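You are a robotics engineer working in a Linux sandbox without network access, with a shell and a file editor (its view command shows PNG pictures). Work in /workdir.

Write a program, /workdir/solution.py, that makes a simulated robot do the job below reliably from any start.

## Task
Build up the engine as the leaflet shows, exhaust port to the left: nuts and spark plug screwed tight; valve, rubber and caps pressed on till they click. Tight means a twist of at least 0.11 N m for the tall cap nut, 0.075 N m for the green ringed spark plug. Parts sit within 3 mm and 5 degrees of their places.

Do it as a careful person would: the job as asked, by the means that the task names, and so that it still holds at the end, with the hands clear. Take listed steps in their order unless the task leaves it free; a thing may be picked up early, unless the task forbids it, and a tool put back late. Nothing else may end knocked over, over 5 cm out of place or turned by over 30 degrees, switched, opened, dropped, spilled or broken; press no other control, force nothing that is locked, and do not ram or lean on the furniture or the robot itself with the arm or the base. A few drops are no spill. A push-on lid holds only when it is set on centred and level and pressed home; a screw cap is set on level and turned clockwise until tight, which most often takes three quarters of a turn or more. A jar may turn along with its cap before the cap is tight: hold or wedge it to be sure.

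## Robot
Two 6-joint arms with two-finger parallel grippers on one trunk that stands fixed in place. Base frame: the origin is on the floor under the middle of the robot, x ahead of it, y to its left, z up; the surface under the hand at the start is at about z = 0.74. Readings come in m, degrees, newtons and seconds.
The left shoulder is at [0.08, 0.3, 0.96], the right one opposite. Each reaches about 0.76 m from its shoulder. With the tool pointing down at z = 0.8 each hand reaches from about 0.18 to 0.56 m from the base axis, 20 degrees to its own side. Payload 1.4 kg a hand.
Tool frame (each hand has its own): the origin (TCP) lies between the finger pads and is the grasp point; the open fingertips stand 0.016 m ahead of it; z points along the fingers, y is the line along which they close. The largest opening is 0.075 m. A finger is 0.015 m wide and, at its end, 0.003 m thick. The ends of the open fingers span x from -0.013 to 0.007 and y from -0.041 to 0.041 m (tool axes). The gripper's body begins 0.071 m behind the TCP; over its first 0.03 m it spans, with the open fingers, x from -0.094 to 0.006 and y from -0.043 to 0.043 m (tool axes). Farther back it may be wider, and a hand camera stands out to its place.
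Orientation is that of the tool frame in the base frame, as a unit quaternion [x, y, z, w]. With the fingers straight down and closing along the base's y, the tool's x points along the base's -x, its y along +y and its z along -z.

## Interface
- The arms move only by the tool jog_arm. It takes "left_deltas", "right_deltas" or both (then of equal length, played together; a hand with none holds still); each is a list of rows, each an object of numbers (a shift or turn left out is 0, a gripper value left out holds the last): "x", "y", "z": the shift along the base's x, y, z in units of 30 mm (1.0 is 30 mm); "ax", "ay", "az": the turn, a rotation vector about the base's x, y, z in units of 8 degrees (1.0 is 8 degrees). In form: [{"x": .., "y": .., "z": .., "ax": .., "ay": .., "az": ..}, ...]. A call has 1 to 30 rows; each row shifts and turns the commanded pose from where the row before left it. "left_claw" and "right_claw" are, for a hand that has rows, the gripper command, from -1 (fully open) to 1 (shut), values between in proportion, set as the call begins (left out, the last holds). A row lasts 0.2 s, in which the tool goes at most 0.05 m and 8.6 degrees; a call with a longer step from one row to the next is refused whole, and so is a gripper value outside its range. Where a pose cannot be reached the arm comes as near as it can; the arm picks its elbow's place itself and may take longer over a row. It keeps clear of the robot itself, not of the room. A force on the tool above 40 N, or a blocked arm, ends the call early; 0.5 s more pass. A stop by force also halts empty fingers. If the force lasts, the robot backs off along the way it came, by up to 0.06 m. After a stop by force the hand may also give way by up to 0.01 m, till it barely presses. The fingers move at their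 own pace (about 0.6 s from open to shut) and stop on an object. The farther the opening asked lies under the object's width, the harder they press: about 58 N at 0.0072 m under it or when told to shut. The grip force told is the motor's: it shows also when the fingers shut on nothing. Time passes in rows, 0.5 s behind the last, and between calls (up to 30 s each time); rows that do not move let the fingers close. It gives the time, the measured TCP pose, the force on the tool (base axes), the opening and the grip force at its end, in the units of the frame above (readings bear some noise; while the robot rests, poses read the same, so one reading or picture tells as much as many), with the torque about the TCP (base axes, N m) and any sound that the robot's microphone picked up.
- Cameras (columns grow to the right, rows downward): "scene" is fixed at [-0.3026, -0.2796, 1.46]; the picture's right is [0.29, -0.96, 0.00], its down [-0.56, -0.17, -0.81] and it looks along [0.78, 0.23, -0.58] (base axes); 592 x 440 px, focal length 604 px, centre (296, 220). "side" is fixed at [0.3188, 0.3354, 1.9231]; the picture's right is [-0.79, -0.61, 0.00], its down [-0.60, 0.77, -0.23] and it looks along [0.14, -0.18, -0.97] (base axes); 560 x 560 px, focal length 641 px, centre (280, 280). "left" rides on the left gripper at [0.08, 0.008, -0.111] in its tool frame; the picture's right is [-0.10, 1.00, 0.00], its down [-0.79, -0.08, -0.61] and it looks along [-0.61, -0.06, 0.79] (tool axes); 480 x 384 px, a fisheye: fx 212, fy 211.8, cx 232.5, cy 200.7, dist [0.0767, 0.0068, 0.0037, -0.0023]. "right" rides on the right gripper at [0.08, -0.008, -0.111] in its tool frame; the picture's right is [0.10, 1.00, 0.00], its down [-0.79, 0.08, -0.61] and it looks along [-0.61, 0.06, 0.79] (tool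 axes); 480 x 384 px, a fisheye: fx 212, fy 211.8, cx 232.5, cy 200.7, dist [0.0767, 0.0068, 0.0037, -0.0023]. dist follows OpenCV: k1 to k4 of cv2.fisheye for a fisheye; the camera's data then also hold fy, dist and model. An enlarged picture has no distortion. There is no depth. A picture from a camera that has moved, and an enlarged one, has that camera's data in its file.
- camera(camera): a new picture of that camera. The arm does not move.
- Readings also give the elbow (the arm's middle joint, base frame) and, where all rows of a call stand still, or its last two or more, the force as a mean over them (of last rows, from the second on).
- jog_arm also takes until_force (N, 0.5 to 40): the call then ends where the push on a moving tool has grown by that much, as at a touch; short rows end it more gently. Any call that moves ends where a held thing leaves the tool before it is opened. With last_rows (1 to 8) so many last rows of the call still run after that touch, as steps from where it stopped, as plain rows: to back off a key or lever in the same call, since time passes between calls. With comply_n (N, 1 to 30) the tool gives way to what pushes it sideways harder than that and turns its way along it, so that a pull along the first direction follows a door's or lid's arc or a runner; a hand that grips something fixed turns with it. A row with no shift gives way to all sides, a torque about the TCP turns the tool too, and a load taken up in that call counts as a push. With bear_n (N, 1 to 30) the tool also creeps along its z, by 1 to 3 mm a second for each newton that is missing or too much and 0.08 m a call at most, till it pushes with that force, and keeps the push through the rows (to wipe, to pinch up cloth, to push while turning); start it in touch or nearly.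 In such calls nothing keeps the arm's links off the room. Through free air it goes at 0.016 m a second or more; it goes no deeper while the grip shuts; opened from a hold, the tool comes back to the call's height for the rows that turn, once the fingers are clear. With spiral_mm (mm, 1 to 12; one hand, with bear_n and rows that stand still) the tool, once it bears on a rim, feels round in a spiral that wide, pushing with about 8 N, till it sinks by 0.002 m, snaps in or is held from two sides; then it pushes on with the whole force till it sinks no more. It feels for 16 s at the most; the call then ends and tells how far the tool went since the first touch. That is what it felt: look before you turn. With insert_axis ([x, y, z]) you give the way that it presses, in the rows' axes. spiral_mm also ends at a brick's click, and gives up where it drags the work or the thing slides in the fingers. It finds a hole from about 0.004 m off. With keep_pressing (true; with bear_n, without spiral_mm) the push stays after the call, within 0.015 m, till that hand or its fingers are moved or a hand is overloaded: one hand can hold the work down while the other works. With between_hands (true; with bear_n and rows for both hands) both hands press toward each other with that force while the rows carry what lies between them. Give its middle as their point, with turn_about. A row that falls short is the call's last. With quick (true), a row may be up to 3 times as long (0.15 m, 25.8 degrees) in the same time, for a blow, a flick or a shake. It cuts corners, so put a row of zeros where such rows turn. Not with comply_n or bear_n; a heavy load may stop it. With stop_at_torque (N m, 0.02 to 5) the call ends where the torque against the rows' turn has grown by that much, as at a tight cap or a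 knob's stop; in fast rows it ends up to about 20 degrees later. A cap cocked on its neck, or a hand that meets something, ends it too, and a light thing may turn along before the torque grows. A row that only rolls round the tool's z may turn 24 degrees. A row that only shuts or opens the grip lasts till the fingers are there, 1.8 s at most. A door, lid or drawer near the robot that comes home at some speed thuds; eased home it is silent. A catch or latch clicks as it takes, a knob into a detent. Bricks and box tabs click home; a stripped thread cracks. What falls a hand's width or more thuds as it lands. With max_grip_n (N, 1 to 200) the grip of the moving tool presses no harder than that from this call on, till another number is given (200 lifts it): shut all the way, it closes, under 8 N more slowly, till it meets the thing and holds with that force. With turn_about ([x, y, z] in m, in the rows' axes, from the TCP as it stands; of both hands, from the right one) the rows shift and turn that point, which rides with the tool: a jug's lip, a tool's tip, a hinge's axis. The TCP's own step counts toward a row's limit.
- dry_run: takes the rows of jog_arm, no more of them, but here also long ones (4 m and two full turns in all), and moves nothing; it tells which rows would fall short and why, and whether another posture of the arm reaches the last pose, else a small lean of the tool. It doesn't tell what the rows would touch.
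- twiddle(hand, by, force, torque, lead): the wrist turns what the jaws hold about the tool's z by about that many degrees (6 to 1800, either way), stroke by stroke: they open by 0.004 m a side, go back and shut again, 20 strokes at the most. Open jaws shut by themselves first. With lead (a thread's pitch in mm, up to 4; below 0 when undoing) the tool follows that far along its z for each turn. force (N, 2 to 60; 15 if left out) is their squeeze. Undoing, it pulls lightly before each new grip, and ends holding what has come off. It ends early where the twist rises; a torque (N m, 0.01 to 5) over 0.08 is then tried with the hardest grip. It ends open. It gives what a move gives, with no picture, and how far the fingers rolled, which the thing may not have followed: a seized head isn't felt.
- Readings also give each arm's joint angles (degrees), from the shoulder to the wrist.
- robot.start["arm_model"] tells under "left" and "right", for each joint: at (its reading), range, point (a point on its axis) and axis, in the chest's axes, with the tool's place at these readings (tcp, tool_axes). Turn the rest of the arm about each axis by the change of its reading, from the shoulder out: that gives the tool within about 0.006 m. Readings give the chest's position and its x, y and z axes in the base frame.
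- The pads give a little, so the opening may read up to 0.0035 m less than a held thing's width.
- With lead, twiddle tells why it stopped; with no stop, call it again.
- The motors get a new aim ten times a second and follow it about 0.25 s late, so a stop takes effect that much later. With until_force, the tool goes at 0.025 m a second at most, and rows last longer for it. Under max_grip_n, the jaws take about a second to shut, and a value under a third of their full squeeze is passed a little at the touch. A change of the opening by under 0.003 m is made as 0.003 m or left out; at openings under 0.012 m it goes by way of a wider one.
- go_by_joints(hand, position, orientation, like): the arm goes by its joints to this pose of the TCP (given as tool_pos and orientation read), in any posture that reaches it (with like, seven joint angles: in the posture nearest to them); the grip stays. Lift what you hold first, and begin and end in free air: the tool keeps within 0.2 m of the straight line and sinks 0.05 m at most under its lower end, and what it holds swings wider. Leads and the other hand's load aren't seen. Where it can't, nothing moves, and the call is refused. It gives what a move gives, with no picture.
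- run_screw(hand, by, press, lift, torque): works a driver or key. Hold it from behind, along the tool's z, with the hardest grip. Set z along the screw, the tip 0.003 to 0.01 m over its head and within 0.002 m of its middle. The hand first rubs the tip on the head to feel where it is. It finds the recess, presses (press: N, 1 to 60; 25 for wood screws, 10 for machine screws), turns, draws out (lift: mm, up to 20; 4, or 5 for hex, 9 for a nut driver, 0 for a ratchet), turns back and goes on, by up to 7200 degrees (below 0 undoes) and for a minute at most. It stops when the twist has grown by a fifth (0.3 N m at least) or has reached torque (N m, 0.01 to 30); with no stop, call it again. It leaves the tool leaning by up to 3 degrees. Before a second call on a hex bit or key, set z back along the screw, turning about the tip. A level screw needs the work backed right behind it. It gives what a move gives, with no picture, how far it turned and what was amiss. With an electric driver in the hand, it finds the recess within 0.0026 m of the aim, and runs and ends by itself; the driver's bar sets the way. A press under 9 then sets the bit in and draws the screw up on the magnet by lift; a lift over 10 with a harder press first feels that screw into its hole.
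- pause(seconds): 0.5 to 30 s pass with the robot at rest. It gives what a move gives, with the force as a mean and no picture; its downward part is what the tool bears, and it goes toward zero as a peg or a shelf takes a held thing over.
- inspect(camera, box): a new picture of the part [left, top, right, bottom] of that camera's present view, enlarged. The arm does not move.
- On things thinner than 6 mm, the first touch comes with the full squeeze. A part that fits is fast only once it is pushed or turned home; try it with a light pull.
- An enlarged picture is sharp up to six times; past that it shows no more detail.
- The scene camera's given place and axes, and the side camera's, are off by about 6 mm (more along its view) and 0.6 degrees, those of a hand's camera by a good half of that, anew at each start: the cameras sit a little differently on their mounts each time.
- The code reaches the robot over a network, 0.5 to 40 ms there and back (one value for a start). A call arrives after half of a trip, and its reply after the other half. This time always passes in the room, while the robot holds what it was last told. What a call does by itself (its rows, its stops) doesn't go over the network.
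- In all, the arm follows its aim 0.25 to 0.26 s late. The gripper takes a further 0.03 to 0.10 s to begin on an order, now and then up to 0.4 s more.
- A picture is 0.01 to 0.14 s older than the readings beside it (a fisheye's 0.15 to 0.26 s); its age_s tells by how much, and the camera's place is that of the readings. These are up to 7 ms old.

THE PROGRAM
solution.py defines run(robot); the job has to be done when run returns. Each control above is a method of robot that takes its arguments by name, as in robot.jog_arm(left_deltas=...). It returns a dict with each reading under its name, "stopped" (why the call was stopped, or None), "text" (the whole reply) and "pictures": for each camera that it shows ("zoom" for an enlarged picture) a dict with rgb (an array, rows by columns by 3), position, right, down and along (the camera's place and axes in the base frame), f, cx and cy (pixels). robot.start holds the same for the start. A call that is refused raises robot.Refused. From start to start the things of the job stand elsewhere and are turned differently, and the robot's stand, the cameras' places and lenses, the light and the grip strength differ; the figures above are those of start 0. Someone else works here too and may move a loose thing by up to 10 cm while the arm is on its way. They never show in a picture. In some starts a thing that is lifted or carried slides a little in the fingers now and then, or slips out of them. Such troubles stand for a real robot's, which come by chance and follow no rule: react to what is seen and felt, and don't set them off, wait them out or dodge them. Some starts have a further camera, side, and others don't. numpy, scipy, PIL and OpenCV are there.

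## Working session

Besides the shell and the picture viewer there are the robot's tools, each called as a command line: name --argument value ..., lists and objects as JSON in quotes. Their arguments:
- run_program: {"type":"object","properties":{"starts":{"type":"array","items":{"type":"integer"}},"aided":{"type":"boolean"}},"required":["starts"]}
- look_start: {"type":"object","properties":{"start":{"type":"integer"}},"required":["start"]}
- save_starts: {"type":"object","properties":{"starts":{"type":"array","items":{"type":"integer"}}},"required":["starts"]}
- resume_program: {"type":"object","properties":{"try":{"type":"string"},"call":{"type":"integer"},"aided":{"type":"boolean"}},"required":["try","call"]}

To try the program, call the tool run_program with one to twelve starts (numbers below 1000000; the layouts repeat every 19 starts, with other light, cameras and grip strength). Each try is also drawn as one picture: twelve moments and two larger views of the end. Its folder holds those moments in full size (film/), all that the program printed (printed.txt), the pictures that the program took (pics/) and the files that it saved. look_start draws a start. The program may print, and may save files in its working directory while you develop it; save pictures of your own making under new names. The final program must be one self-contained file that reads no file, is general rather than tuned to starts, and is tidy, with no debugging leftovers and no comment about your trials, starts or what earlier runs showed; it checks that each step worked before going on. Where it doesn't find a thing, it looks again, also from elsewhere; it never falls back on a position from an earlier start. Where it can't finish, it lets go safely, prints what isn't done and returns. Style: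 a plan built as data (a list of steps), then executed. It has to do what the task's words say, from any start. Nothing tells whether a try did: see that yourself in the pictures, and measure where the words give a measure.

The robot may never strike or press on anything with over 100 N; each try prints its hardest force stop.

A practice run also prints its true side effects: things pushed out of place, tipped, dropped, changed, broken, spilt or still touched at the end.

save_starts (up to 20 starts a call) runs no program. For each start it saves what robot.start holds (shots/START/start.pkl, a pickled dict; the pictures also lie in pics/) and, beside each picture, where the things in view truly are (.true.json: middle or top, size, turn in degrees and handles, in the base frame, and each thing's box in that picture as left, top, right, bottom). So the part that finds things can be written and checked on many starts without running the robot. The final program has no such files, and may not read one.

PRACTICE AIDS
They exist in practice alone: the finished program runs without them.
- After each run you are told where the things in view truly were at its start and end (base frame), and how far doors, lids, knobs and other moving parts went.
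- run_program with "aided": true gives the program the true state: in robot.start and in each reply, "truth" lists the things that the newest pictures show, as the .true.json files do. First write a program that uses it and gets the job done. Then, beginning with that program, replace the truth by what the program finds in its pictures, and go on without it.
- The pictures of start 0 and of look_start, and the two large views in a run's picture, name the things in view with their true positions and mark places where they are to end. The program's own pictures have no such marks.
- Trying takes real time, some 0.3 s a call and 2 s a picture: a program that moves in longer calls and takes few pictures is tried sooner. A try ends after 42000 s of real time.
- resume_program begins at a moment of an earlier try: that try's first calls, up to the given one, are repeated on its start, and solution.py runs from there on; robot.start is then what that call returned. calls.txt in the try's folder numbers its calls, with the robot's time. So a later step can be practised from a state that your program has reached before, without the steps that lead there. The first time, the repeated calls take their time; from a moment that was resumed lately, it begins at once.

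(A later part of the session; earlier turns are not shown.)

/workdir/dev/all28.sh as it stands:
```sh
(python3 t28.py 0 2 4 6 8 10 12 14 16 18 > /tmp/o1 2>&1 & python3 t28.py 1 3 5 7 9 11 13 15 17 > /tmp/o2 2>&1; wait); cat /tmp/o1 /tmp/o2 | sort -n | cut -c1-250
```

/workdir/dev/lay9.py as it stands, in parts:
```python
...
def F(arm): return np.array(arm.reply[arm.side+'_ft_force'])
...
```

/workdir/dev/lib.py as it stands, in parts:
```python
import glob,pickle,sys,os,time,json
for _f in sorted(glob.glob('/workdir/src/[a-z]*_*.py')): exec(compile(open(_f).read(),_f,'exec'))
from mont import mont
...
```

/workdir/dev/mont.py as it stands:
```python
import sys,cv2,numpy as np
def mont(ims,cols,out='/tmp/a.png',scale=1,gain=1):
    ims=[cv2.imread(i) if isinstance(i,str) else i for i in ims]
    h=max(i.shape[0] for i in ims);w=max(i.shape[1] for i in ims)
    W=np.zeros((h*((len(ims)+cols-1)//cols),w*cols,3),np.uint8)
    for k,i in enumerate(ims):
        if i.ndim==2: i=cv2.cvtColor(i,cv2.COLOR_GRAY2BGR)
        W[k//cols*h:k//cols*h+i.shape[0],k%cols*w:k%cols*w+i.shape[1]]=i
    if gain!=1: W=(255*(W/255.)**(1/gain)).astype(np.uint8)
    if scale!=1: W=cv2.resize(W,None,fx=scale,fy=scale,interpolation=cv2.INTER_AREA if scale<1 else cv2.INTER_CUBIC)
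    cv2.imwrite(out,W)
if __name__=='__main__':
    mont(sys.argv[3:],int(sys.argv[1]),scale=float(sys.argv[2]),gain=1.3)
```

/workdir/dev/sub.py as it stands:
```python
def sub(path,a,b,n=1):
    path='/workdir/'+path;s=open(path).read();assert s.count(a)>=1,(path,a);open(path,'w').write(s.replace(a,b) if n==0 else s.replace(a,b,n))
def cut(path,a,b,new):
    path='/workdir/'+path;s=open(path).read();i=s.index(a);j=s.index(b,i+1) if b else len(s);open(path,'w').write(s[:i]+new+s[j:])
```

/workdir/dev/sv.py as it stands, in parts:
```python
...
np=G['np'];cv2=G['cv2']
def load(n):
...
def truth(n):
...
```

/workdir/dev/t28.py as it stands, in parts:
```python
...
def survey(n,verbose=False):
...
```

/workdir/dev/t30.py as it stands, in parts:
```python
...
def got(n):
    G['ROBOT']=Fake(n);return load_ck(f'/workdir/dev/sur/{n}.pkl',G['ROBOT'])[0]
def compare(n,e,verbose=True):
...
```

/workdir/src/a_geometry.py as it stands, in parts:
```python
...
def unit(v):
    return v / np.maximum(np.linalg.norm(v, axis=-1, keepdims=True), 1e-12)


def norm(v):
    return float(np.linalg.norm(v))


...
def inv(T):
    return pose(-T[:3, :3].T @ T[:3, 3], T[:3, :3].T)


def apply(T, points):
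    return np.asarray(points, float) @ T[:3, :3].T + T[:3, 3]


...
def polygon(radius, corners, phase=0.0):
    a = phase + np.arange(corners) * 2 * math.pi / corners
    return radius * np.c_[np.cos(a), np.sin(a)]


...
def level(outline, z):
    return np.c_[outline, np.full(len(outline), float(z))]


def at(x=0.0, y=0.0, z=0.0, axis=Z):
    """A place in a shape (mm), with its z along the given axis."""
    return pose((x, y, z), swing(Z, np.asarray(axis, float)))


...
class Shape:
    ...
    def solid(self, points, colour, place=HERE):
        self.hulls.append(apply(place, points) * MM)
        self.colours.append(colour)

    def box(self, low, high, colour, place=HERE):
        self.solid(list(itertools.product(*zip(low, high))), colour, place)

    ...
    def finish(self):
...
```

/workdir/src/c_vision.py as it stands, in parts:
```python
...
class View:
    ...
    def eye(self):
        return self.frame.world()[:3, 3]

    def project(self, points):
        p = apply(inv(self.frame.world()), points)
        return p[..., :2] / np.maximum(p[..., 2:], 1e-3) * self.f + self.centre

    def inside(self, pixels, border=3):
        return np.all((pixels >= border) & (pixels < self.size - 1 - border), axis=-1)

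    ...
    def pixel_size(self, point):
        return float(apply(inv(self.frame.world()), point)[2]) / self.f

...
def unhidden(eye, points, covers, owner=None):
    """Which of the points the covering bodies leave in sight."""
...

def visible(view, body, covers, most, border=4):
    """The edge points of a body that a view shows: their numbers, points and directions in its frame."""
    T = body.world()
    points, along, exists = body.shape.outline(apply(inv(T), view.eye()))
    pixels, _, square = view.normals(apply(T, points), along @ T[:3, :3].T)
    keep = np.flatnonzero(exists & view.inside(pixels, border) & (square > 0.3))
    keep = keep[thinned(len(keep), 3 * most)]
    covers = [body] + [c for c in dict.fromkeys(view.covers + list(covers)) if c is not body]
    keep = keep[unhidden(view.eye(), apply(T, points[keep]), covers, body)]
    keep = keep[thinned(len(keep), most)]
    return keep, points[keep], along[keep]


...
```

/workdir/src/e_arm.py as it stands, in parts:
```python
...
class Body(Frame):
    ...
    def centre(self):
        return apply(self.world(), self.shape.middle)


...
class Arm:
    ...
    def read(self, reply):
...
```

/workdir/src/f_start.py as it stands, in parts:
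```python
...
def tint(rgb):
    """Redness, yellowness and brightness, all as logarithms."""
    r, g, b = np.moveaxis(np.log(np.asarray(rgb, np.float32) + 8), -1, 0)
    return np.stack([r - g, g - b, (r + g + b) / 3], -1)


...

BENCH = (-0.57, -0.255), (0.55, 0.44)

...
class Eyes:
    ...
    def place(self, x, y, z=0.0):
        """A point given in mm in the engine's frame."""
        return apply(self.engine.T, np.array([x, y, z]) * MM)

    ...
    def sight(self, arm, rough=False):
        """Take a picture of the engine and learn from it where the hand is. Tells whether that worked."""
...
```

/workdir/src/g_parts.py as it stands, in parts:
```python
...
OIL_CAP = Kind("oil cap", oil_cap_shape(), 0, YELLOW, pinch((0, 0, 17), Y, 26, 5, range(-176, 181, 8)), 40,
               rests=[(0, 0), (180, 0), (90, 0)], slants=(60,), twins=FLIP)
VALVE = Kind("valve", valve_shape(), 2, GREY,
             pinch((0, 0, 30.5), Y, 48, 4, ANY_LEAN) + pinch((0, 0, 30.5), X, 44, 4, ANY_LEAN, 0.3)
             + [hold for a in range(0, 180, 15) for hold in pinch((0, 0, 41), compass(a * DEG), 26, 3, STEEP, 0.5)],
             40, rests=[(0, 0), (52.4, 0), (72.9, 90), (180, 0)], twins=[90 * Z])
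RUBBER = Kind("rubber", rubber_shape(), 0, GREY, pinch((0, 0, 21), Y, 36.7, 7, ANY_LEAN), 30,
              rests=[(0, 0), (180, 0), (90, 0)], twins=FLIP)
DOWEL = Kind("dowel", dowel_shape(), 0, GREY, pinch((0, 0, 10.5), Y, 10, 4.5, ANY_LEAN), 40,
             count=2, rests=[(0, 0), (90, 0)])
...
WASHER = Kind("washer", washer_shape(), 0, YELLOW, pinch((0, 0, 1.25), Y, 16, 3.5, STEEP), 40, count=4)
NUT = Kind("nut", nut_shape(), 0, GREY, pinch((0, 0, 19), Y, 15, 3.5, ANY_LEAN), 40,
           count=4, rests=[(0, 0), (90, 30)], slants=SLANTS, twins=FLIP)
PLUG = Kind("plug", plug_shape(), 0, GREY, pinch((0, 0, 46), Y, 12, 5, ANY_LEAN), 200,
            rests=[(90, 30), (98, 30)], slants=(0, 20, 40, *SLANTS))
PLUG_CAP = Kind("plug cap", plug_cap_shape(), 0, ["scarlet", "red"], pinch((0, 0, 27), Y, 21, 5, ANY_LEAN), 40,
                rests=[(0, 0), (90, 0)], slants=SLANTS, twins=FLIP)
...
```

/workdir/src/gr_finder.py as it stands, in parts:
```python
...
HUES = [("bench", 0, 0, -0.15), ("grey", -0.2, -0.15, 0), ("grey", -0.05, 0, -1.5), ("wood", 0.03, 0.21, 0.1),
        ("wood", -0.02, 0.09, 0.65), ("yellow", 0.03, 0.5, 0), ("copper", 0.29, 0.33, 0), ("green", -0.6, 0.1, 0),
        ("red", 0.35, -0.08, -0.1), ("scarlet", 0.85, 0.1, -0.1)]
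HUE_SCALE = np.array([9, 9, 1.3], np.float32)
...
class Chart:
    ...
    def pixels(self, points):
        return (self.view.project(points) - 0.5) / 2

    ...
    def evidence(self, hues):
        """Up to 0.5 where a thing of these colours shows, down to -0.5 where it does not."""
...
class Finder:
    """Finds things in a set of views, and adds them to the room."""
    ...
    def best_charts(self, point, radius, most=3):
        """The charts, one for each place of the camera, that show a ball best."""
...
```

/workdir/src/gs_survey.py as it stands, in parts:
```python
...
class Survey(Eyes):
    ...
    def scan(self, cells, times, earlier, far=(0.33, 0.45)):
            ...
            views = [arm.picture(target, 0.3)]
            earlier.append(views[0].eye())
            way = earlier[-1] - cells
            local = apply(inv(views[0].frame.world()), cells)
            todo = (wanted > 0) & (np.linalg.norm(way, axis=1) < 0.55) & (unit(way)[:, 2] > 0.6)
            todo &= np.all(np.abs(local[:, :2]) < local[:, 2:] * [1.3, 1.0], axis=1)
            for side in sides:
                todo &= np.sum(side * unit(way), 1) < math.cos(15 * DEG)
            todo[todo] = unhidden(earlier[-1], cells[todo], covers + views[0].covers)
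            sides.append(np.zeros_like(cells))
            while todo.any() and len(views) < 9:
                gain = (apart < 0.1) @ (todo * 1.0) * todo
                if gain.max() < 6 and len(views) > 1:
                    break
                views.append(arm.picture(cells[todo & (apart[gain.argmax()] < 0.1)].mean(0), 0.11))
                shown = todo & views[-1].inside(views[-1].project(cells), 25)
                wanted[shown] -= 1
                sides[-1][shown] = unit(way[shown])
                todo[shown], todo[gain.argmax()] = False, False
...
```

View /tmp/mb.png

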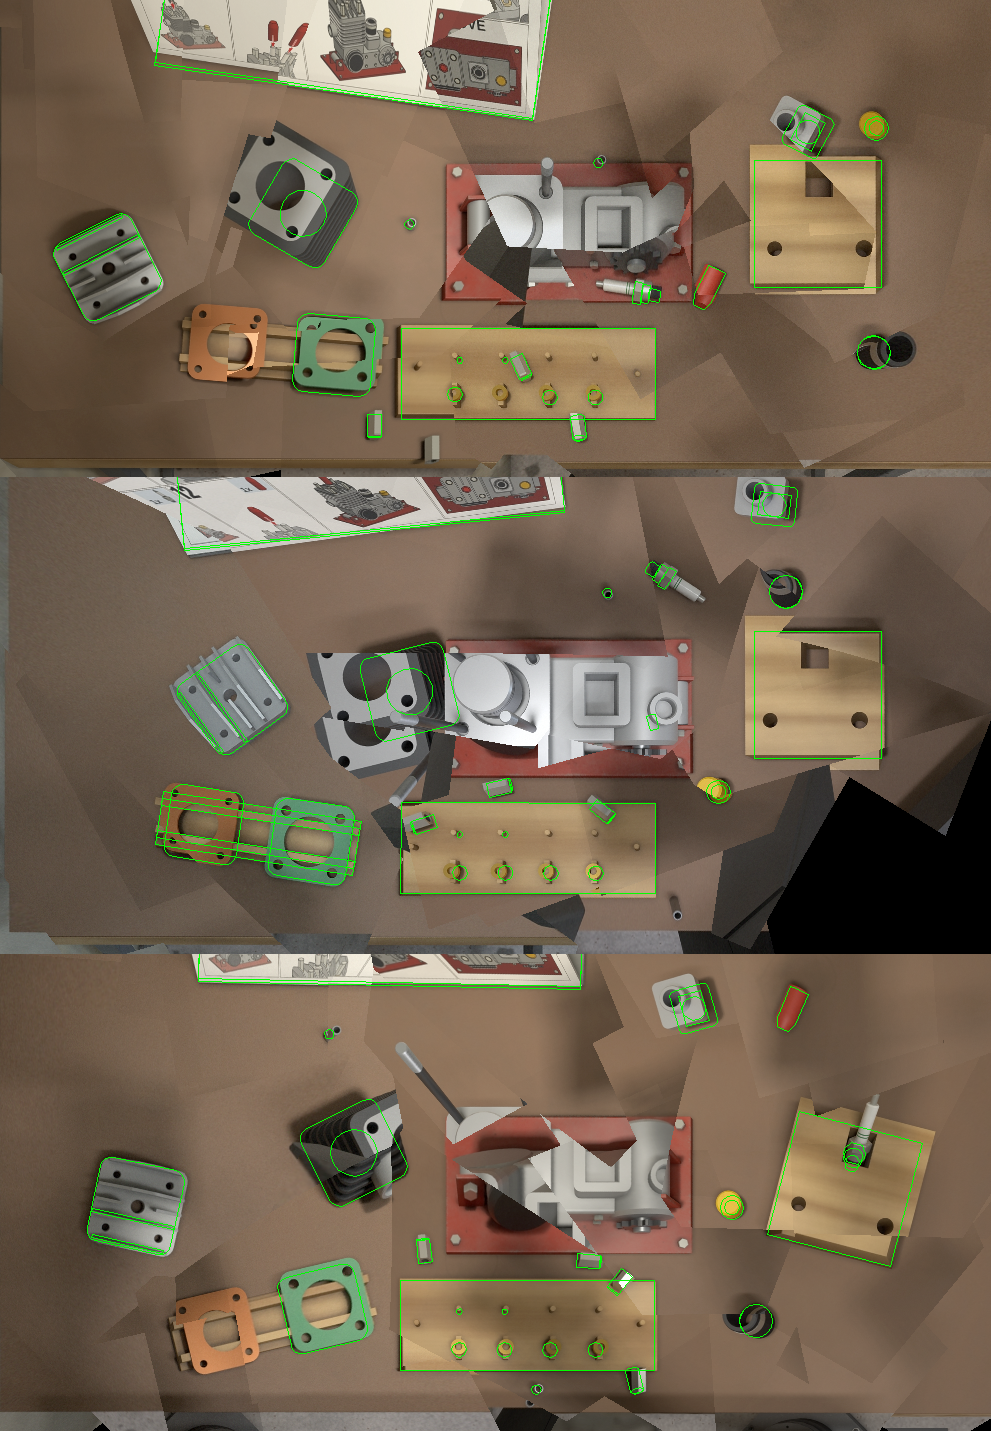

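```bash
cd /workdir/dev; cat > t37.py <<'E'
from sv import *
from mont import mont
ims=[]
for n in (10,13,15,2):
    e,V=load(n);F=Finder(e.room,V)
    t=[t for t in truth(n) if t['name']=='head gasket'][0];p=np.array(t['centre'])
    for c in F.best_charts(p,.05):
        u,v=np.round(c.pixels(p)).astype(int);r=int(.07/c.view.pixel_size(p)/2)
        def crop(im,k=1): return cv2.resize(cv2.getRectSubPix(im,(2*r*k,2*r*k),(float(u*k),float(v*k))),(150,150))
        ims+=[crop(c.view.rgb[...,::-1].copy(),2),crop(np.uint8(255*np.dstack([c.shares['green'],c.shares['wood'],c.shares['copper']])))]
        q=c.view.project(p+[.031,0,0]).astype(int);print(n,tint(c.view.soft[q[1],q[0]])-c.view.arm.bench)
    ims+=[np.zeros((150,150,3),np.uint8)]*(-len(ims)%6)
mont(ims,6)
E
python3 t37.py;  CAND=1 python3 t28.py 10 | grep -i "gasket\|rack" | cut -c1-120
```

```text
10 [ 0.06  0.   -0.34]
10 [-0.01 -0.01  0.06]
10 [-0.01 -0.02  0.08]
13 [0.13 0.13 0.69]
13 [0.27 0.27 0.06]
13 [ 0.27  0.28 -0.09]
15 [0.26 0.27 0.17]
15 [ 0.12  0.09 -0.85]
15 [ 0.24  0.29 -0.17]
2 [0.01 0.1  0.55]
2 [0.21 0.19 0.22]
2 [-0.   0.  -0.1]
  cand base gasket [-201.86 -137.06   14.73] 0.30 True 0.27 1.00 199.67 1.08 9.56
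  cand base gasket [-193.13 -130.49    1.04] 0.99 True 0.17 0.63 200.00 0.69 4.00
  cand base gasket [-202.6  -136.49   14.77] 0.28 True 0.35 1.00 200.00 1.10 9.81
  cand base gasket [-199.59 -128.09    1.03] 0.32 True 0.19 0.73 200.00 0.80 5.57
  cand base gasket [-200.   -138.07   14.11] 0.18 True 0.17 0.99 199.67 1.05 9.10
  cand base gasket [-193.11 -135.03    1.14] 0.89 True 0.09 0.58 198.33 0.63 3.10
 found base gasket [-202.6  -136.49   14.77] 0.28 1.10 True
 found base gasket [-200.   -138.07   14.11] 0.18 1.05 False
  cand rack [-262.38 -132.02    6.93] 0.30 True -0.06 0.56 200.00 0.59 2.38
  cand rack [-207.96 -196.63    7.  ] 0.09 True -0.33 0.19 200.00 0.22 -3.71
  cand rack [-139.43 -142.63    6.89] 0.17 True -0.45 0.36 148.00 0.39 -1.53
  cand rack [-197.86  -71.3     6.98] 0.47 True -0.45 0.34 200.00 0.37 -1.92
10 miss ['rack', 'head gasket', 'washer', 'nut'] ['washer 52mm 0/0', 'nut 69mm 90/90'] low [('washer', 0.82)]
```

View /tmp/a.png

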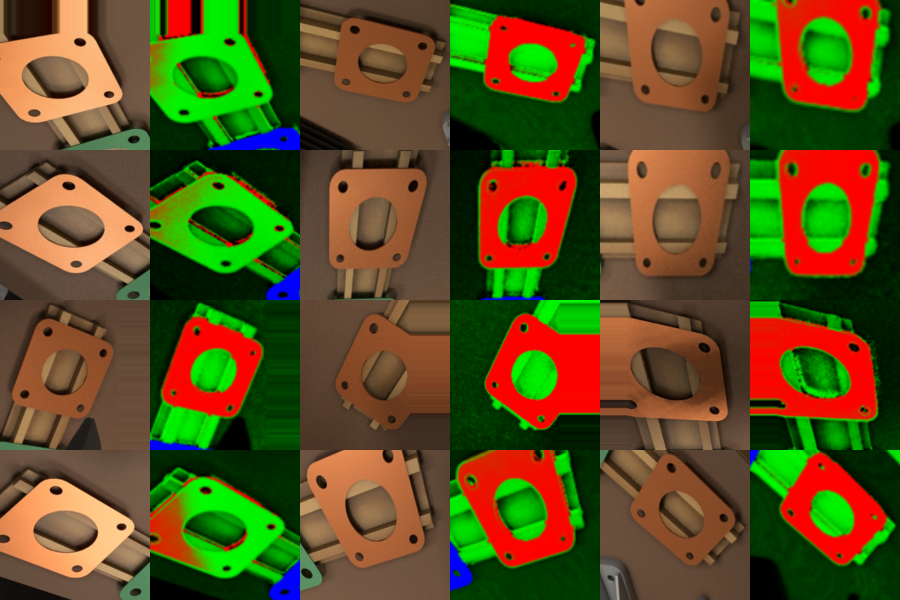

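```bash
cd /workdir/dev; python3 - <<'E'
from sub import *
sub('src/gr_finder.py','("copper", 0.29, 0.33, 0), ("green", -0.6, 0.1, 0),\n        ("red"','("copper", 0.29, 0.33, 0), ("copper", 0.15, 0.15, 0.7),\n        ("green", -0.6, 0.1, 0), ("red"')
E
cat > t38.py <<'E'
exec(open('t30.py').read())
from mont import mont
ims=[]
for n,name in [a.split(':') for a in sys.argv[1:]]:
    n=int(n);g=got(n);M=compare(n,g,False);e,V=load(n);e.room.bodies+=[b for b in g.found if b.kind.shape.radius>.04];F=Finder(e.room,V)
    kind=[k for k in (OIL_CAP,VALVE,RUBBER,DOWEL,NUT,PLUG,PLUG_CAP,WASHER) if k.name==name][0]
    for t in truth(n):
        p=apply(inv(M),t['centre'])
        if t['name']==name and min([norm(b.centre()-p) for b in g.found if b.name==name and b.merit>.85]+[1])>.008:
            cs=F.best_charts(p,kind.shape.radius);print(n,name,p.round(3),(apply(inv(e.engine.T),p)*1000).round(),t['tilt'],len(cs),sum(v.inside(v.project(p)) for v in V))
            for c in cs:
                u,v=np.round(c.pixels(p)).astype(int);r=int(.03/c.view.pixel_size(p)/2)
                def crop(im,k=1): return cv2.resize(cv2.getRectSubPix(im,(2*r*k,2*r*k),(float(u*k),float(v*k))),(150,150))
                ims+=[crop(c.view.rgb[...,::-1].copy(),2),crop(np.uint8(255*(c.evidence(kind.hues)+.5)))]
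            ims+=[np.zeros((150,150,3),np.uint8)]*(6-2*len(cs))
mont(ims,6)
E
python3 t38.py 5:dowel "5:plug cap" 5:nut 10:nut 10:washer 4:nut 16:dowel 1:nut 12:nut
```

```text
5 dowel [ 0.26 -0.06  0.75] [ 172. -215.    8.] 0 1 3
5 plug cap [ 0.21 -0.22  0.75] [ 316. -133.   10.] 90 0 2
5 nut [0.33 0.04 0.75] [  49. -236.    7.] 90 1 5
10 nut [0.24 0.1  0.75] [ -94. -242.    7.] 90 1 3
10 washer [0.3  0.08 0.76] [ -67. -181.   16.] 0 3 7
10 washer [0.3  0.03 0.76] [ -17. -182.   16.] 0 3 8
4 nut [0.44 0.02 0.76] [ -15. -139.   21.] 0 1 8
16 dowel [0.47 0.01 0.75] [-46.  47.  14.] 0 3 13
1 nut [ 0.23 -0.18  0.76] [  95. -152.   21.] 0 3 8
12 nut [0.24 0.23 0.76] [  36. -140.   21.] 0 3 9
```

View /tmp/a.png

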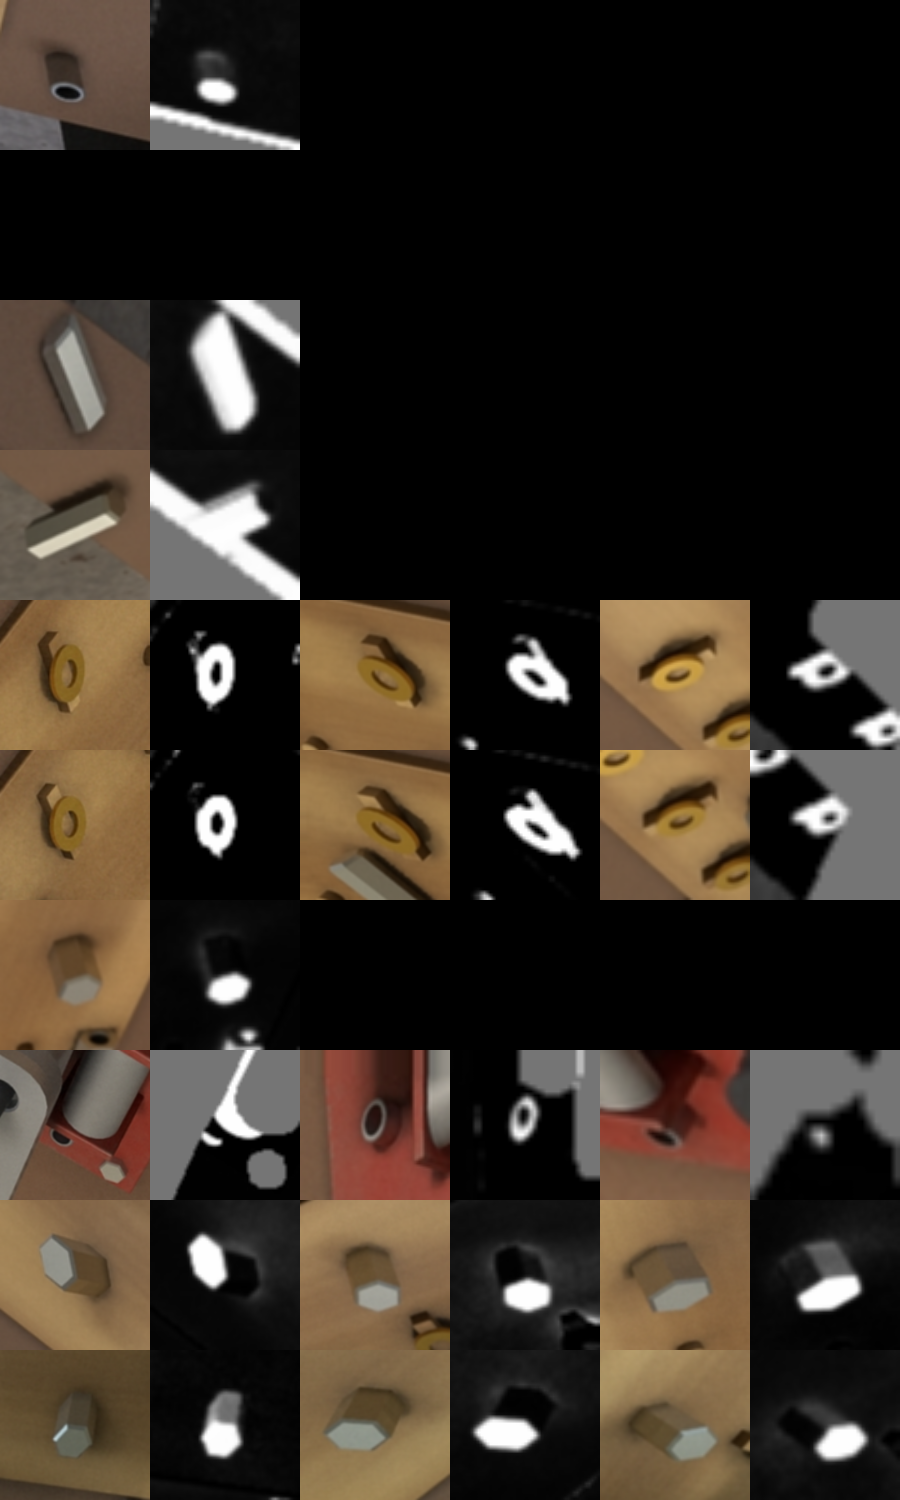

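```bash
cd /workdir; sed -n 1,50p src/b_shapes.py; cd dev; cat > t39.py <<'E'
from sv import *
from mont import mont
ims=[]
for n in (5,16,2,0):
    e,V=load(n);F=Finder(e.room,V)
    for x in (-50,165):
        p=e.place(x,0,20);cs=sorted([c for c in F.charts if c.view.inside(c.view.project(p),60)],key=lambda c:c.view.pixel_size(p)/unit(c.view.eye()-p)[2]**2)
        c=cs[0];im=c.view.rgb[...,::-1].copy();m=cv2.resize(c.masks['blind'],None,fx=2,fy=2,interpolation=0)
        im=(255*(im/255.)**.7).astype(np.uint8);cv2.drawContours(im,cv2.findContours(m,1,2)[0],-1,(0,255,0),1)
        u,v=c.view.project(p);r=int(.075/c.view.pixel_size(p));ims.append(cv2.resize(cv2.getRectSubPix(im,(2*r,2*r),(float(u),float(v))),(300,300)))
mont(ims,4)
E
python3 t39.py
```

```text
# ---------------------------------------------------------------- the things (mm)

STUDS = [(29, 29), (-29, -29), (29, -29), (-29, 29)]
DECK, STUD_TOP = 92.0, 184.2


def engine_shape():
    s = Shape(2.5)
    s.plank(269.5, 149.3, 0, 5.6, "red", at(55.1))
    for x, y in itertools.product((-69, 179.2), (-64, 64)):
        s.prism(polygon(5.5, 6), 5.6, 10.1, "grey", at(x, y), loops=(1,), uprights=False)
    s.slab(86.2, 86.2, 12, 84, DECK, "grey", loops=(1,))
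    s.box((-39, -39, 10), (39, 39, 84), "grey")
    s.ring(26.6, DECK)
    for x, y in STUDS:
        s.lathe([(3.2, DECK), (3.2, 167.7)], "black", at(x, y), rings=(1,))
        s.lathe([(3.35, 167.7), (3.35, STUD_TOP)], "grey", at(x, y), rings=(1,))
    for x, y in STUDS[:2]:
        s.ring(5.65, DECK, at(x, y))
    s.lathe([(21.1, 96), (21.1, 130.5), (19.6, 132.2)], "grey", rings=(1, 2))
    for z in (128, 126.4, 124.4, 122.7):
        s.ring(21.1, z)
    s.slab(48, 52.1, 6, 72, 86.2, "grey", at(86), loops=())
    s.loop(rounded(48, 52.1, 6), 88, at(86))
    s.loop(rounded(28.4, 36.5, 0), 88, at(86))
    s.loop(rounded(26.8, 34.8, 0), 87, at(86))
    s.lathe([(13.45, 78), (13.45, 86.2)], "grey", at(140, -12), rings=())
    s.ring(13.45, 88, at(140, -12))
    s.ring(8.15, 87.7, at(140, -12))
    s.lathe([(34.3, -32.3), (34.3, 32.3)], "grey", at(124.1, 0, 45.7, Y))
    s.lathe([(34.9, 43.4), (34.9, 51.9), (29, 58)], "black", at(0, 0, 42.9, -Y))
    s.solid(np.vstack([level(polygon(22, 12), z) for z in (32, 50)]), "black", at(124.1, 0, 45.7, -Y))
    s.box((0, -31, 10), (130, 31, 72), "grey")
    s.box((-40, -39, 10), (100, -31, 62), "grey")
    for x in (-57.8, 173.9):
        s.lathe([(10.4, -19), (10.4, 19)], "grey", at(x, 0, 22.1, Y), rings=())
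        for side in (-1, 1):
            s.box((x - 12, side * 20, 6), (x + 12, side * 30, 34), "red")
    return s.finish()


def stud_tips_shape():
    s = Shape(0.8)
    for x, y in STUDS:
        s.lathe([(3.35, 170), (3.35, STUD_TOP)], "grey", at(x, y), rings=(1,))
    return s.finish()


def hexagon(across):
    return polygon(across / math.sqrt(3), 6)
```

View /tmp/a.png

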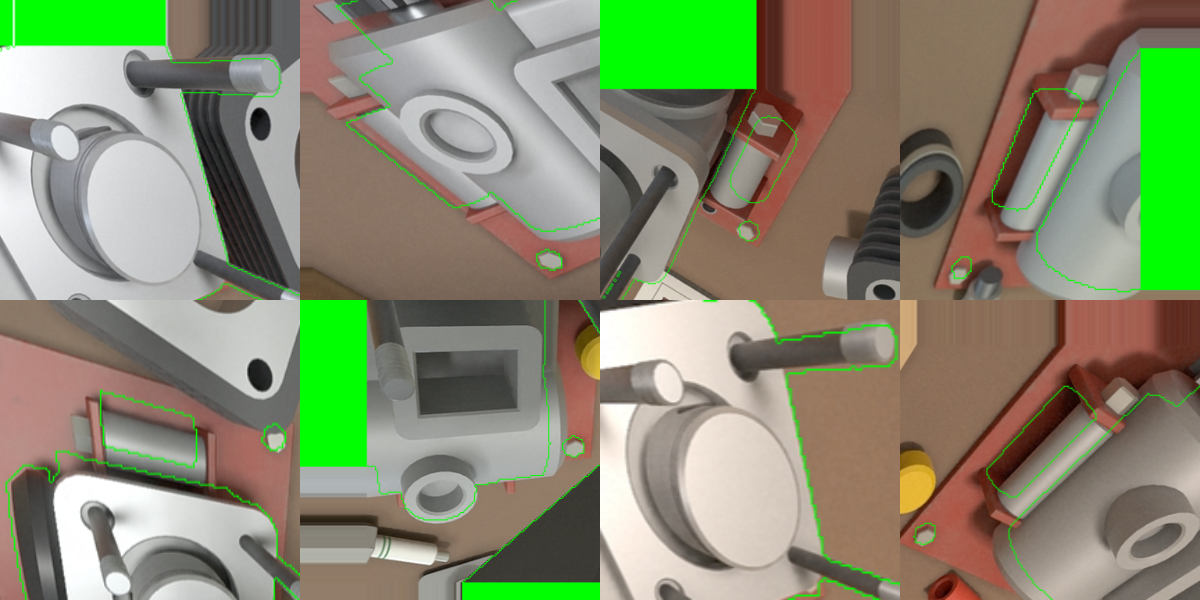

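```bash
cd /workdir/dev; python3 - <<'E'
from sub import *
cut('src/b_shapes.py','    for x in (-57.8, 173.9):','    return s.finish()','''    s.solid(np.vstack([level(polygon(33, 12), z) for z in (32, 41)]), "grey", at(124.1, 0, 45.7, -Y))
    for x in (-49, 167):
        s.box((x - 14, -34, 6), (x + 14, 24, 36), "grey")
''')
sub('src/f_start.py','BENCH = (-0.57, -0.255), (0.55, 0.44)','BENCH = (-0.57, -0.247), (0.55, 0.44)')
sub('src/gs_survey.py','''            todo[todo] = unhidden(earlier[-1], cells[todo], covers + views[0].covers)
''','''            todo[todo] = unhidden(earlier[-1], cells[todo], covers + views[0].covers)
            todo &= past_balls(earlier[-1], cells, views[0].limbs)
''')
sub('src/c_vision.py','''def visible(view''','''def past_balls(eye, points, balls):
    """Which of the points these balls (rows of x, y, z and radius) leave in sight."""
    rays, ways = unit(points - eye)[:, None], balls[:, :3] - eye
    along = np.maximum(np.sum(rays * ways, -1, keepdims=True), 0)
    return np.all(np.linalg.norm(ways - along * rays, axis=-1) > 1.3 * balls[:, 3], axis=1)


def visible(view''')
E
cat > t40.py <<'E'
import sys;sys.argv=['x']
exec(open('t28.py').read())
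import cProfile,pstats
p=cProfile.Profile();p.enable();survey(2);p.disable();pstats.Stats(p).sort_stats('cumtime').print_stats(28)
E
python3 t40.py | cut -c1-130 | sed 's/\/workdir\/src\///' | tail -34
```

```text
   Ordered by: cumulative time
   List reduced from 507 to 28 due to restriction <28>

   ncalls  tottime  percall  cumtime  percall filename:lineno(function)
        1    0.002    0.002   44.403   44.403 <string>:4(survey)
       10    0.003    0.000   40.409    4.041 gr_finder.py:235(find)
      127    0.004    0.000   39.581    0.312 gr_finder.py:207(judge)
      115    0.012    0.000   23.200    0.202 gr_finder.py:158(candidates)
      489    0.056    0.000   21.398    0.044 gr_finder.py:166(best)
      738    1.519    0.002   21.234    0.029 gr_finder.py:130(weigh)
      249    0.006    0.000   15.754    0.063 gr_finder.py:214(tried)
      499    0.607    0.001   15.287    0.031 c_vision.py:179(fit)
      249    0.007    0.000   15.217    0.061 gr_finder.py:189(refine)
    41411   13.904    0.000   13.904    0.000 {matchTemplate}
     2926    0.060    0.000    7.780    0.003 c_vision.py:138(__init__)
     2926    0.109    0.000    5.855    0.002 c_vision.py:118(visible)
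     2984    0.334    0.000    4.249    0.001 c_vision.py:99(unhidden)
   316319    0.893    0.000    3.518    0.000 gr_finder.py:12(fill)
    43689    0.778    0.000    3.189    0.000 a_geometry.py:255(hides)
    15912    0.387    0.000    2.902    0.000 c_vision.py:168(jacobian)
   577962    2.656    0.000    2.656    0.000 {method 'reduce' of 'numpy.ufunc' objects}
    53378    0.928    0.000    1.876    0.000 c_vision.py:40(project)
        1    0.290    0.290    1.874    1.874 <string>:5(ortho)
    21626    0.062    0.000    1.842    0.000 a_geometry.py:78(between)
      489    0.039    0.000    1.763    0.004 gr_finder.py:162(placed)
   328720    1.613    0.000    1.674    0.000 a_geometry.py:60(apply)
    16631    0.849    0.000    1.449    0.000 e_arm.py:46(floor)
    14108    0.042    0.000    1.445    0.000 e_arm.py:56(dropped)
```

```bash
cd /workdir/dev; (sh all28.sh > /tmp/all28.out 2>&1 &); cat lay9.py | cut -c1-220 | sed -n 1,200p | grep -v "^#" | tail -42; cat exp13_gasket.py | cut -c1-220 | tail -32; cat off.py | cut -c1-200
```

```text
    """seat: pose in parent (mm height of mouth and of the lowest held pose above the seat)"""
    parent=parent or e.engine
    while True:
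        look(e,part)
        m=plan(e,part,shifted(parent.world()@seat,low*MM*Z),sides,rise=(mouth-low)*MM+.02,extra=extra)[0];arm=m.arm
        e.take(m,part)
        if m.final: break
        e.put_down(arm,m.goal);e.examine(arm,part)
    S=inv(parent.world())@shifted(m.goal,-low*MM*Z);at_=lambda h:shifted(parent.world()@S,h*MM*Z)
    arm.travel(arm.postures(at_(mouth+(45 if part.kind.weight else 22))@inv(part.T))[0],rest=3)
    e.S=S
    return arm,at_
def seated(e,part,T):
    part.parent=e.engine;part.T=inv(e.engine.T)@T;part.fitted=True
def F(arm): return np.array(arm.reply[arm.side+'_ft_force'])
def ipose(x,y,z,a=0): return pose(np.array([x,y,z])*MM,rot(Z*a*DEG))
def steep(P): return 2*(1+P[...,2,2])
def G6(a,b): return gap(a,b)*np.repeat([1000,1/DEG],3)
def press(e,arm,at_,forces=(5,10,15,20,25,30,35)):
    part=arm.load;pt=part.world()[:3,3]
    for f in forces:
        lead=arm.leaning(-Z*f,pt);arm.play([arm.q+lead]*3)
        print(f,'pos',G6(at_(0),part.world()),F(arm),said(arm.reply))
        if 'heard' in arm.reply['text']: break
    arm.play([arm.q+lead/2,arm.q,arm.q]);arm.play([arm.q]*2)
def finish(e,arm,at_,label,**k):
    part=arm.load;e.release(arm,**k);part.T=at_(0);e.examine(arm,part);print('END',G6(at_(0),part.world()));seated(e,part,at_(0));checkpoint(e,label)

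def upgrade(e):
    e.room.trunk.shape=trunk_shape();e.fixtures=[b for b in e.room.bodies if b.name in("board","rack","block")]
    for a in e.arms:
        if not hasattr(a,'droop'): a.droop,a.drag,a.lessons=np.radians([0,-.3,0,0,0,0]),np.zeros(6),np.zeros(6)
        if not hasattr(a,'command'): a.command=a.aim
        if not hasattr(a,'slack'): a.slack=np.zeros(6);a.boost=np.full(6,1.1)
    for b in e.room.bodies:
        if hasattr(b,'kind'): b.shape=b.kind.shape

def look(e,part):
    c=part.centre();arm=min(e.arms,key=lambda a:norm(a.linkage.foot-c));arm.other.park()
    cov=[b for b in e.room.bodies if b is not part]
    if not arm.face(c,(.2,.32),(50,90),sees=lambda eye:unhidden(eye,c[None],cov)[0]): print('no look');return
    if e.examine(arm,part,.02)<.6: raise Trouble('gone')
    return out
def script(robot,e):
    P=e.P;QUIET.update(['step','settle','line up','load'])
    part=P['green'];at_=lambda h:shifted(e.engine.T@e.S,h*MM*Z);arm=e.arms[1]
    for k in range(5):
        e.locate(arm,part,hang(e,at_))
        T=inv(e.engine.T)@part.world();back=inv(e.S)
        holes=[apply(T,apply(back,np.array([x,y,93.5])*MM))*1000-[x,y,93.5] for x,y in STUDS[:2]];print('holes',*holes)
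        j=int(np.argmax([h[2] for h in holes]))
        if holes[j][2]<2: break
        top=e.place(*(holes[j]*[0,0,1]+[*STUDS[j],93.5]))
        poses=[]
        for yaw,lean in itertools.product(range(0,360,15),range(12,54,6)):
            R=stance(yaw*DEG,lean*DEG);poses.append(pose(top+MM*Z-R@np.array([FINGER_EDGE,0,16])*MM,R))
        poses=np.array(poses);cost=steep(poses)+2*(poses[:,:3,1]@unit((top-e.place(0,0,93))*[1,1,0]))**2
        arm,T=best_touch(e.arms,poses,cost,.016,[part],.09);print(arm.side,angle(T[:3,2],-Z)/DEG,heading(T[:3,1])/DEG)
        arm.other.park();arm.jaws(.016)
        if k==0 or norm(arm.hand.T[:3,3]-T[:3,3])>.06: arm.travel(arm.postures(shifted(T,.09*Z))[0])
        arm.glide(shifted(T,.012*Z));e.orient(arm,top,part);arm.settle(shifted(T,.004*Z));arm.sink(top,6*MM)
        print('touch',G6(T,arm.hand.T))
        by=-e.engine.T[:3,:3]@(holes[j]*[1,1,0]);by=unit(by)*(norm(by)+1)*MM
        H=arm.hand.T;path=arm.postures(np.array([shifted(H,by*s) for s in np.linspace(.2,1,5)]))[0]
        arm.follow(path,push=arm.leaning(-Z*1.5,top));print('dragged',by*1000,G6(H,arm.hand.T),said(arm.reply))
        arm.play([arm.q]);arm.glide(shifted(arm.hand.T,.04*Z),rest=3)
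    arm.glide(shifted(arm.hand.T,.06*Z))
    seated(e,part,at_(0));checkpoint(e,'green')
    part=P['barrel'];arm,at_=bring(e,part,ipose(0,0,83.5),STUD_TOP-83.5-10,0)
    H=arm.hand.T
    for dz in (.03,0,.03,0):
        path=arm.postures(np.array([blend(arm.hand.T,shifted(H,dz*Z),s) for s in np.linspace(.2,1,5)]))[0];arm.follow(path,rest=3)
        print('lag',(arm.q-path[-1])/DEG,'burden',arm.burden(arm.q)/DEG)
    checkpoint(e,'barrel held')
import glob,sys,os,pickle
os.environ['OMP_NUM_THREADS']='1'
import __main__
G=__main__.__dict__
def boot(*extra):
    for f in sorted(glob.glob('/workdir/src/[a-z]*_*.py'))+['/workdir/dev/harness.py']+['/workdir/dev/'+x for x in extra]: exec(compile(open(f).read(),f,'exec'),G)
class Fake:
    class Refused(Exception): pass
    n=0
    def __init__(s,n=9): s.start=pickle.load(open(f'/workdir/shots/{n}/start.pkl','rb'))
def ck(pattern,n=9):
    G['ROBOT']=Fake(n);e=G['load_ck'](sorted(glob.glob(f'/workdir/runs/{pattern}'))[-1],G['ROBOT'])[0];G.get('upgrade',id)(e);return e
def why(arm,q,opening,skip=()):
    np=G['np'];hand=G['carried'](arm.linkage.true(q)[2],G['hand_balls'](opening)).reshape(-1,4);limbs=arm.limb_balls(q)[...,3:,:].reshape(-1,4);out=[]
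    for b in arm.room.bodies+[arm.room.trunk]:
        if b in skip: continue
        for nm,B in (('hand',hand),('limb',limbs)):
            d=b.shape.distance(G['apply'](G['inv'](b.world()),B[:,:3]))-B[:,3];k=d.argmin()
            if d[k]<.005: out.append((b.name,nm,round(float(d[k])*1000,1),(G['hand_balls'](opening)[k%len(G['hand_balls'](opening))]*1000).round() if nm=='hand' else k))
    return out
def explain(arm,part,T,rise=.04):
    np=G['np'];s=G['Station'](arm,part,part.T,.035,True);t=G['Station'](arm,part,T,rise,False)
    ok=np.isfinite(s.costs).any(1)&np.isfinite(t.costs).any(1);print(part.name,arm.side,'reach src',np.isfinite(s.costs).sum(),'dst',np.isfinite(t.costs).sum(),'both',ok.sum())
    for h in np.flatnonzero(ok)[:14]:
        print(' hold',h,'lean %.0f'%(G['angle'](part.kind.holds[h][:3,2],-G['Z'])/G['DEG']))
        for nm,st in (('src',s),('dst',t)):
            for sp in np.flatnonzero(np.isfinite(st.costs[h]))[:2]: print('    ',nm,sp,why(arm,st.q[h,sp],part.kind.widths[h]+.006,[part]))
```

```bash
sleep 270; cat /tmp/o1 /tmp/o2 | sort -n | cut -c1-200; sed -n 52,94p /workdir/src/b_shapes.py; sed -n 139,278p /workdir/src/a_geometry.py | grep -A1 "    def " | grep -v "^--" | cut -c1-130
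```

```text
def oil_cap_shape():
    s = Shape(1.0)
    s.lathe([(6.8, 0), (8, 1.2), (8, 10.2)], "yellow")
    s.ring(8.05, 6.3)
    s.ring(8.05, 3.7)
    s.lathe([(13, 10.2), (13, 22.2), (11, 24.2)], "yellow")
    return s.finish()


def valve_shape():
    s = Shape(1.5)
    tip, neck = level(rounded(4, 32, 0), 0), level(rounded(26, 34, 0), 22)
    s.solid(np.vstack([tip, neck, neck + 4 * Z]), "black")
    s.loop(tip[:, :2], 0)
    for low, high in zip(tip, neck):
        s.line(low, high)
    s.slab(44, 48, 6, 26, 34, "grey")
    s.lathe([(13, 34), (13, 43), (12, 44)], "grey")
    s.ring(8.9, 44)
    return s.finish()


def rubber_shape():
    s = Shape(1.2)
    s.lathe([(18, 0), (18, 29), (17, 30)], "black")
    s.lathe([(18.35, 18), (18.35, 25.2)], "grey")
    s.ring(13.3, 30)
    s.ring(14, 0)
    return s.finish()


def dowel_shape():
    s = Shape(0.8)
    s.lathe([(4.3, 0), (5, 0.5), (5, 15.5), (4.3, 16)], "grey")
    s.ring(3.65, 0)
    s.ring(3.65, 16)
    return s.finish()


def gasket_shape(width, bore, hole, colour):
    s = Shape(2.0)
    s.slab(width, width, 12, 0, 1.5, colour)
    for z in (0, 1.5):
    def __init__(self, spacing):
        self.spacing = spacing
    def count(self, length, least=1):
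        return max(least, round(length / self.spacing))
    def line(self, a, b, place=HERE):
        a, b = apply(place, [a, b])
    def loop(self, outline, z, place=HERE):
        points = level(outline, z)
    def ring(self, radius, z, place=HERE):
        circle = polygon(1.0, self.count(2 * math.pi * radius, 12), 0.1)
    def flank(self, low, high, place=HERE):
        """The outline of a cone between two (radius, z) pairs; it depends on the viewpoint."""
    def solid(self, points, colour, place=HERE):
        self.hulls.append(apply(place, points) * MM)
    def box(self, low, high, colour, place=HERE):
        self.solid(list(itertools.product(*zip(low, high))), colour, place)
    def plank(self, width, depth, low, high, colour, place=HERE):
        """A block on which other things may rest."""
    def lathe(self, profile, colour, place=HERE, rings=None):
        """A convex turned piece through (radius, z) pairs."""
    def prism(self, outline, low, high, colour, place=HERE, loops=(0, 1), uprights=True):
        for k in loops:
    def slab(self, width, depth, radius, low, high, colour, place=HERE, loops=(0, 1)):
        """A block with round upright corners."""
    def finish(self):
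        self.edges = np.vstack(self.edge_list + [np.zeros((0, 6))])
    def outline(self, eye):
        """Points and directions of all edges that may show from the eye, and which of them exist."""
    def entry(self, eye, points, grow):
        """For each ray from the eye to a point and each solid: the share of the way at which it enters."""
    def hides(self, eye, points, grow):
        way = points - eye
    def distance(self, points):
        """About how far each point is outside the shape; below zero inside it."""
    def gap(self, points, radii):
        """The least gap to a set of balls; gaps over 4 cm are only rough."""
```

```bash
sleep 100; cat /tmp/o1 /tmp/o2 | sort -n | cut -c1-200; grep -n "def plan" -A12 /workdir/dev/lay9.py | cut -c1-200 | head -16; grep -hn "bring(" /workdir/dev/exp1[0-9]*.py | cut -c1-230 | head -20
```

```text
0 miss [] ['nut 1mm 56/127'] low []
1 miss ['nut'] ['nut 79mm 91/0'] low []
2 miss [] [] low []
3 miss [] [] low []
4 miss ['nut'] ['nut 59mm 90/0'] low []
5 miss ['plug cap'] [] low []
6 miss [] [] low []
7 miss ['oil cap', 'valve', 'nut', 'plug'] ['dowel 88mm 0/0', 'dowel 5mm 0/0', 'washer 4mm 0/0', 'washer 51mm 0/0', 'nut 189mm 89/90', 'nut 9mm 101/90', 'nut 75mm 101/90', 'plug cap 11mm 90/90'] low [
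8 miss [] [] low []
9 miss [] ['nut 1mm 66/115'] low []
10 miss [] [] low [('washer', 0.84), ('washer', 0.82)]
11 miss [] [] low []
12 miss [] [] low [('nut', 0.74)]
13 miss [] ['barrel 15mm 0/0'] low []
14 miss [] ['nut 2mm 109/75'] low []
15 miss ['rack'] ['base gasket 14mm 1/0', 'head gasket 13mm 1/0', 'head 6mm 0/0'] low [('nut', 0.87)]
16 miss ['dowel'] ['barrel 15mm 0/0', 'dowel 283mm 0/0'] low []
17 miss [] [] low []
18 miss ['washer', 'nut'] ['base gasket 8mm 0/0', 'head gasket 9mm 0/0', 'dowel 145mm 90/0', 'dowel 5mm 1/0', 'washer 101mm 0/0', 'washer 51mm 0/0', 'nut 10mm 90/90', 'nut 137mm 90/90', 'nut 150mm 90/
16:def plan(e,part,T,sides=(0,1),rise=.035,extra=None,skip=()):
17-    t0=time.process_time();arms=[e.arms[k] for k in sides]
18-    moves,c=plan_moves(arms,part,[Station(arm,part,T,rise,False,extra,skip) for arm in arms])
19-    print('plan',part.name,'cost %.2f'%c,'cpu %.1f'%(time.process_time()-t0),[(m.arm.side,'lean %.0f'%(angle(m.grasp[:3,2],-Z)/DEG*np.sign(-m.grasp[2,0])),round(m.opening*1000),apply(inv(e.engine.T
20-    return moves
21-def said(r): return ' / '.join(l for l in r['text'].split('\n') if not l.startswith(('left','right','chest')))+f" stopped={r['stopped']}"
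22-
23-def bring(e,part,seat,mouth,low,sides=(0,1),extra=None,src=None,parent=None):
24-    """seat: pose in parent (mm height of mouth and of the lowest held pose above the seat)"""
25-    parent=parent or e.engine
26-    while True:
27-        look(e,part)
28-        m=plan(e,part,shifted(parent.world()@seat,low*MM*Z),sides,rise=(mouth-low)*MM+.02,extra=extra)[0];arm=m.arm
3:    part=P['rubber'];arm,at_=bring(e,part,ipose(0,0,34),10,0,extra=steep,parent=P['valve'])
7:        part=P[name];arm,at_=bring(e,part,ipose(x,y,87),STUD_TOP-87,6)
3:    part=P['head'];arm,at_=bring(e,part,ipose(0,0,159),STUD_TOP-159,0)
12:    part=P['w0'];arm,at_=bring(e,part,ipose(*STUDS[0],171),STUD_TOP-171,4.5)
30:    part=P['barrel'];arm,at_=bring(e,part,ipose(0,0,83.5),STUD_TOP-83.5-10,0)
3:    part=P['w0'];arm,at_=bring(e,part,ipose(*STUDS[2],171),STUD_TOP-171,9)
7:    part=P['n1'];arm,at_=bring(e,part,ipose(*STUDS[2],173.5),STUD_TOP-173.5,2,extra=lambda T:((np.arccos(-T[...,2,2])-36*DEG)/(12*DEG))**2+5*(T[...,2,0]>0))
4:    try: bring(e,P['plug'],ipose(0,0,159),12,3)
8:    part=P['plug'];arm,at_=bring(e,part,ipose(0,0,159),12,3)
```

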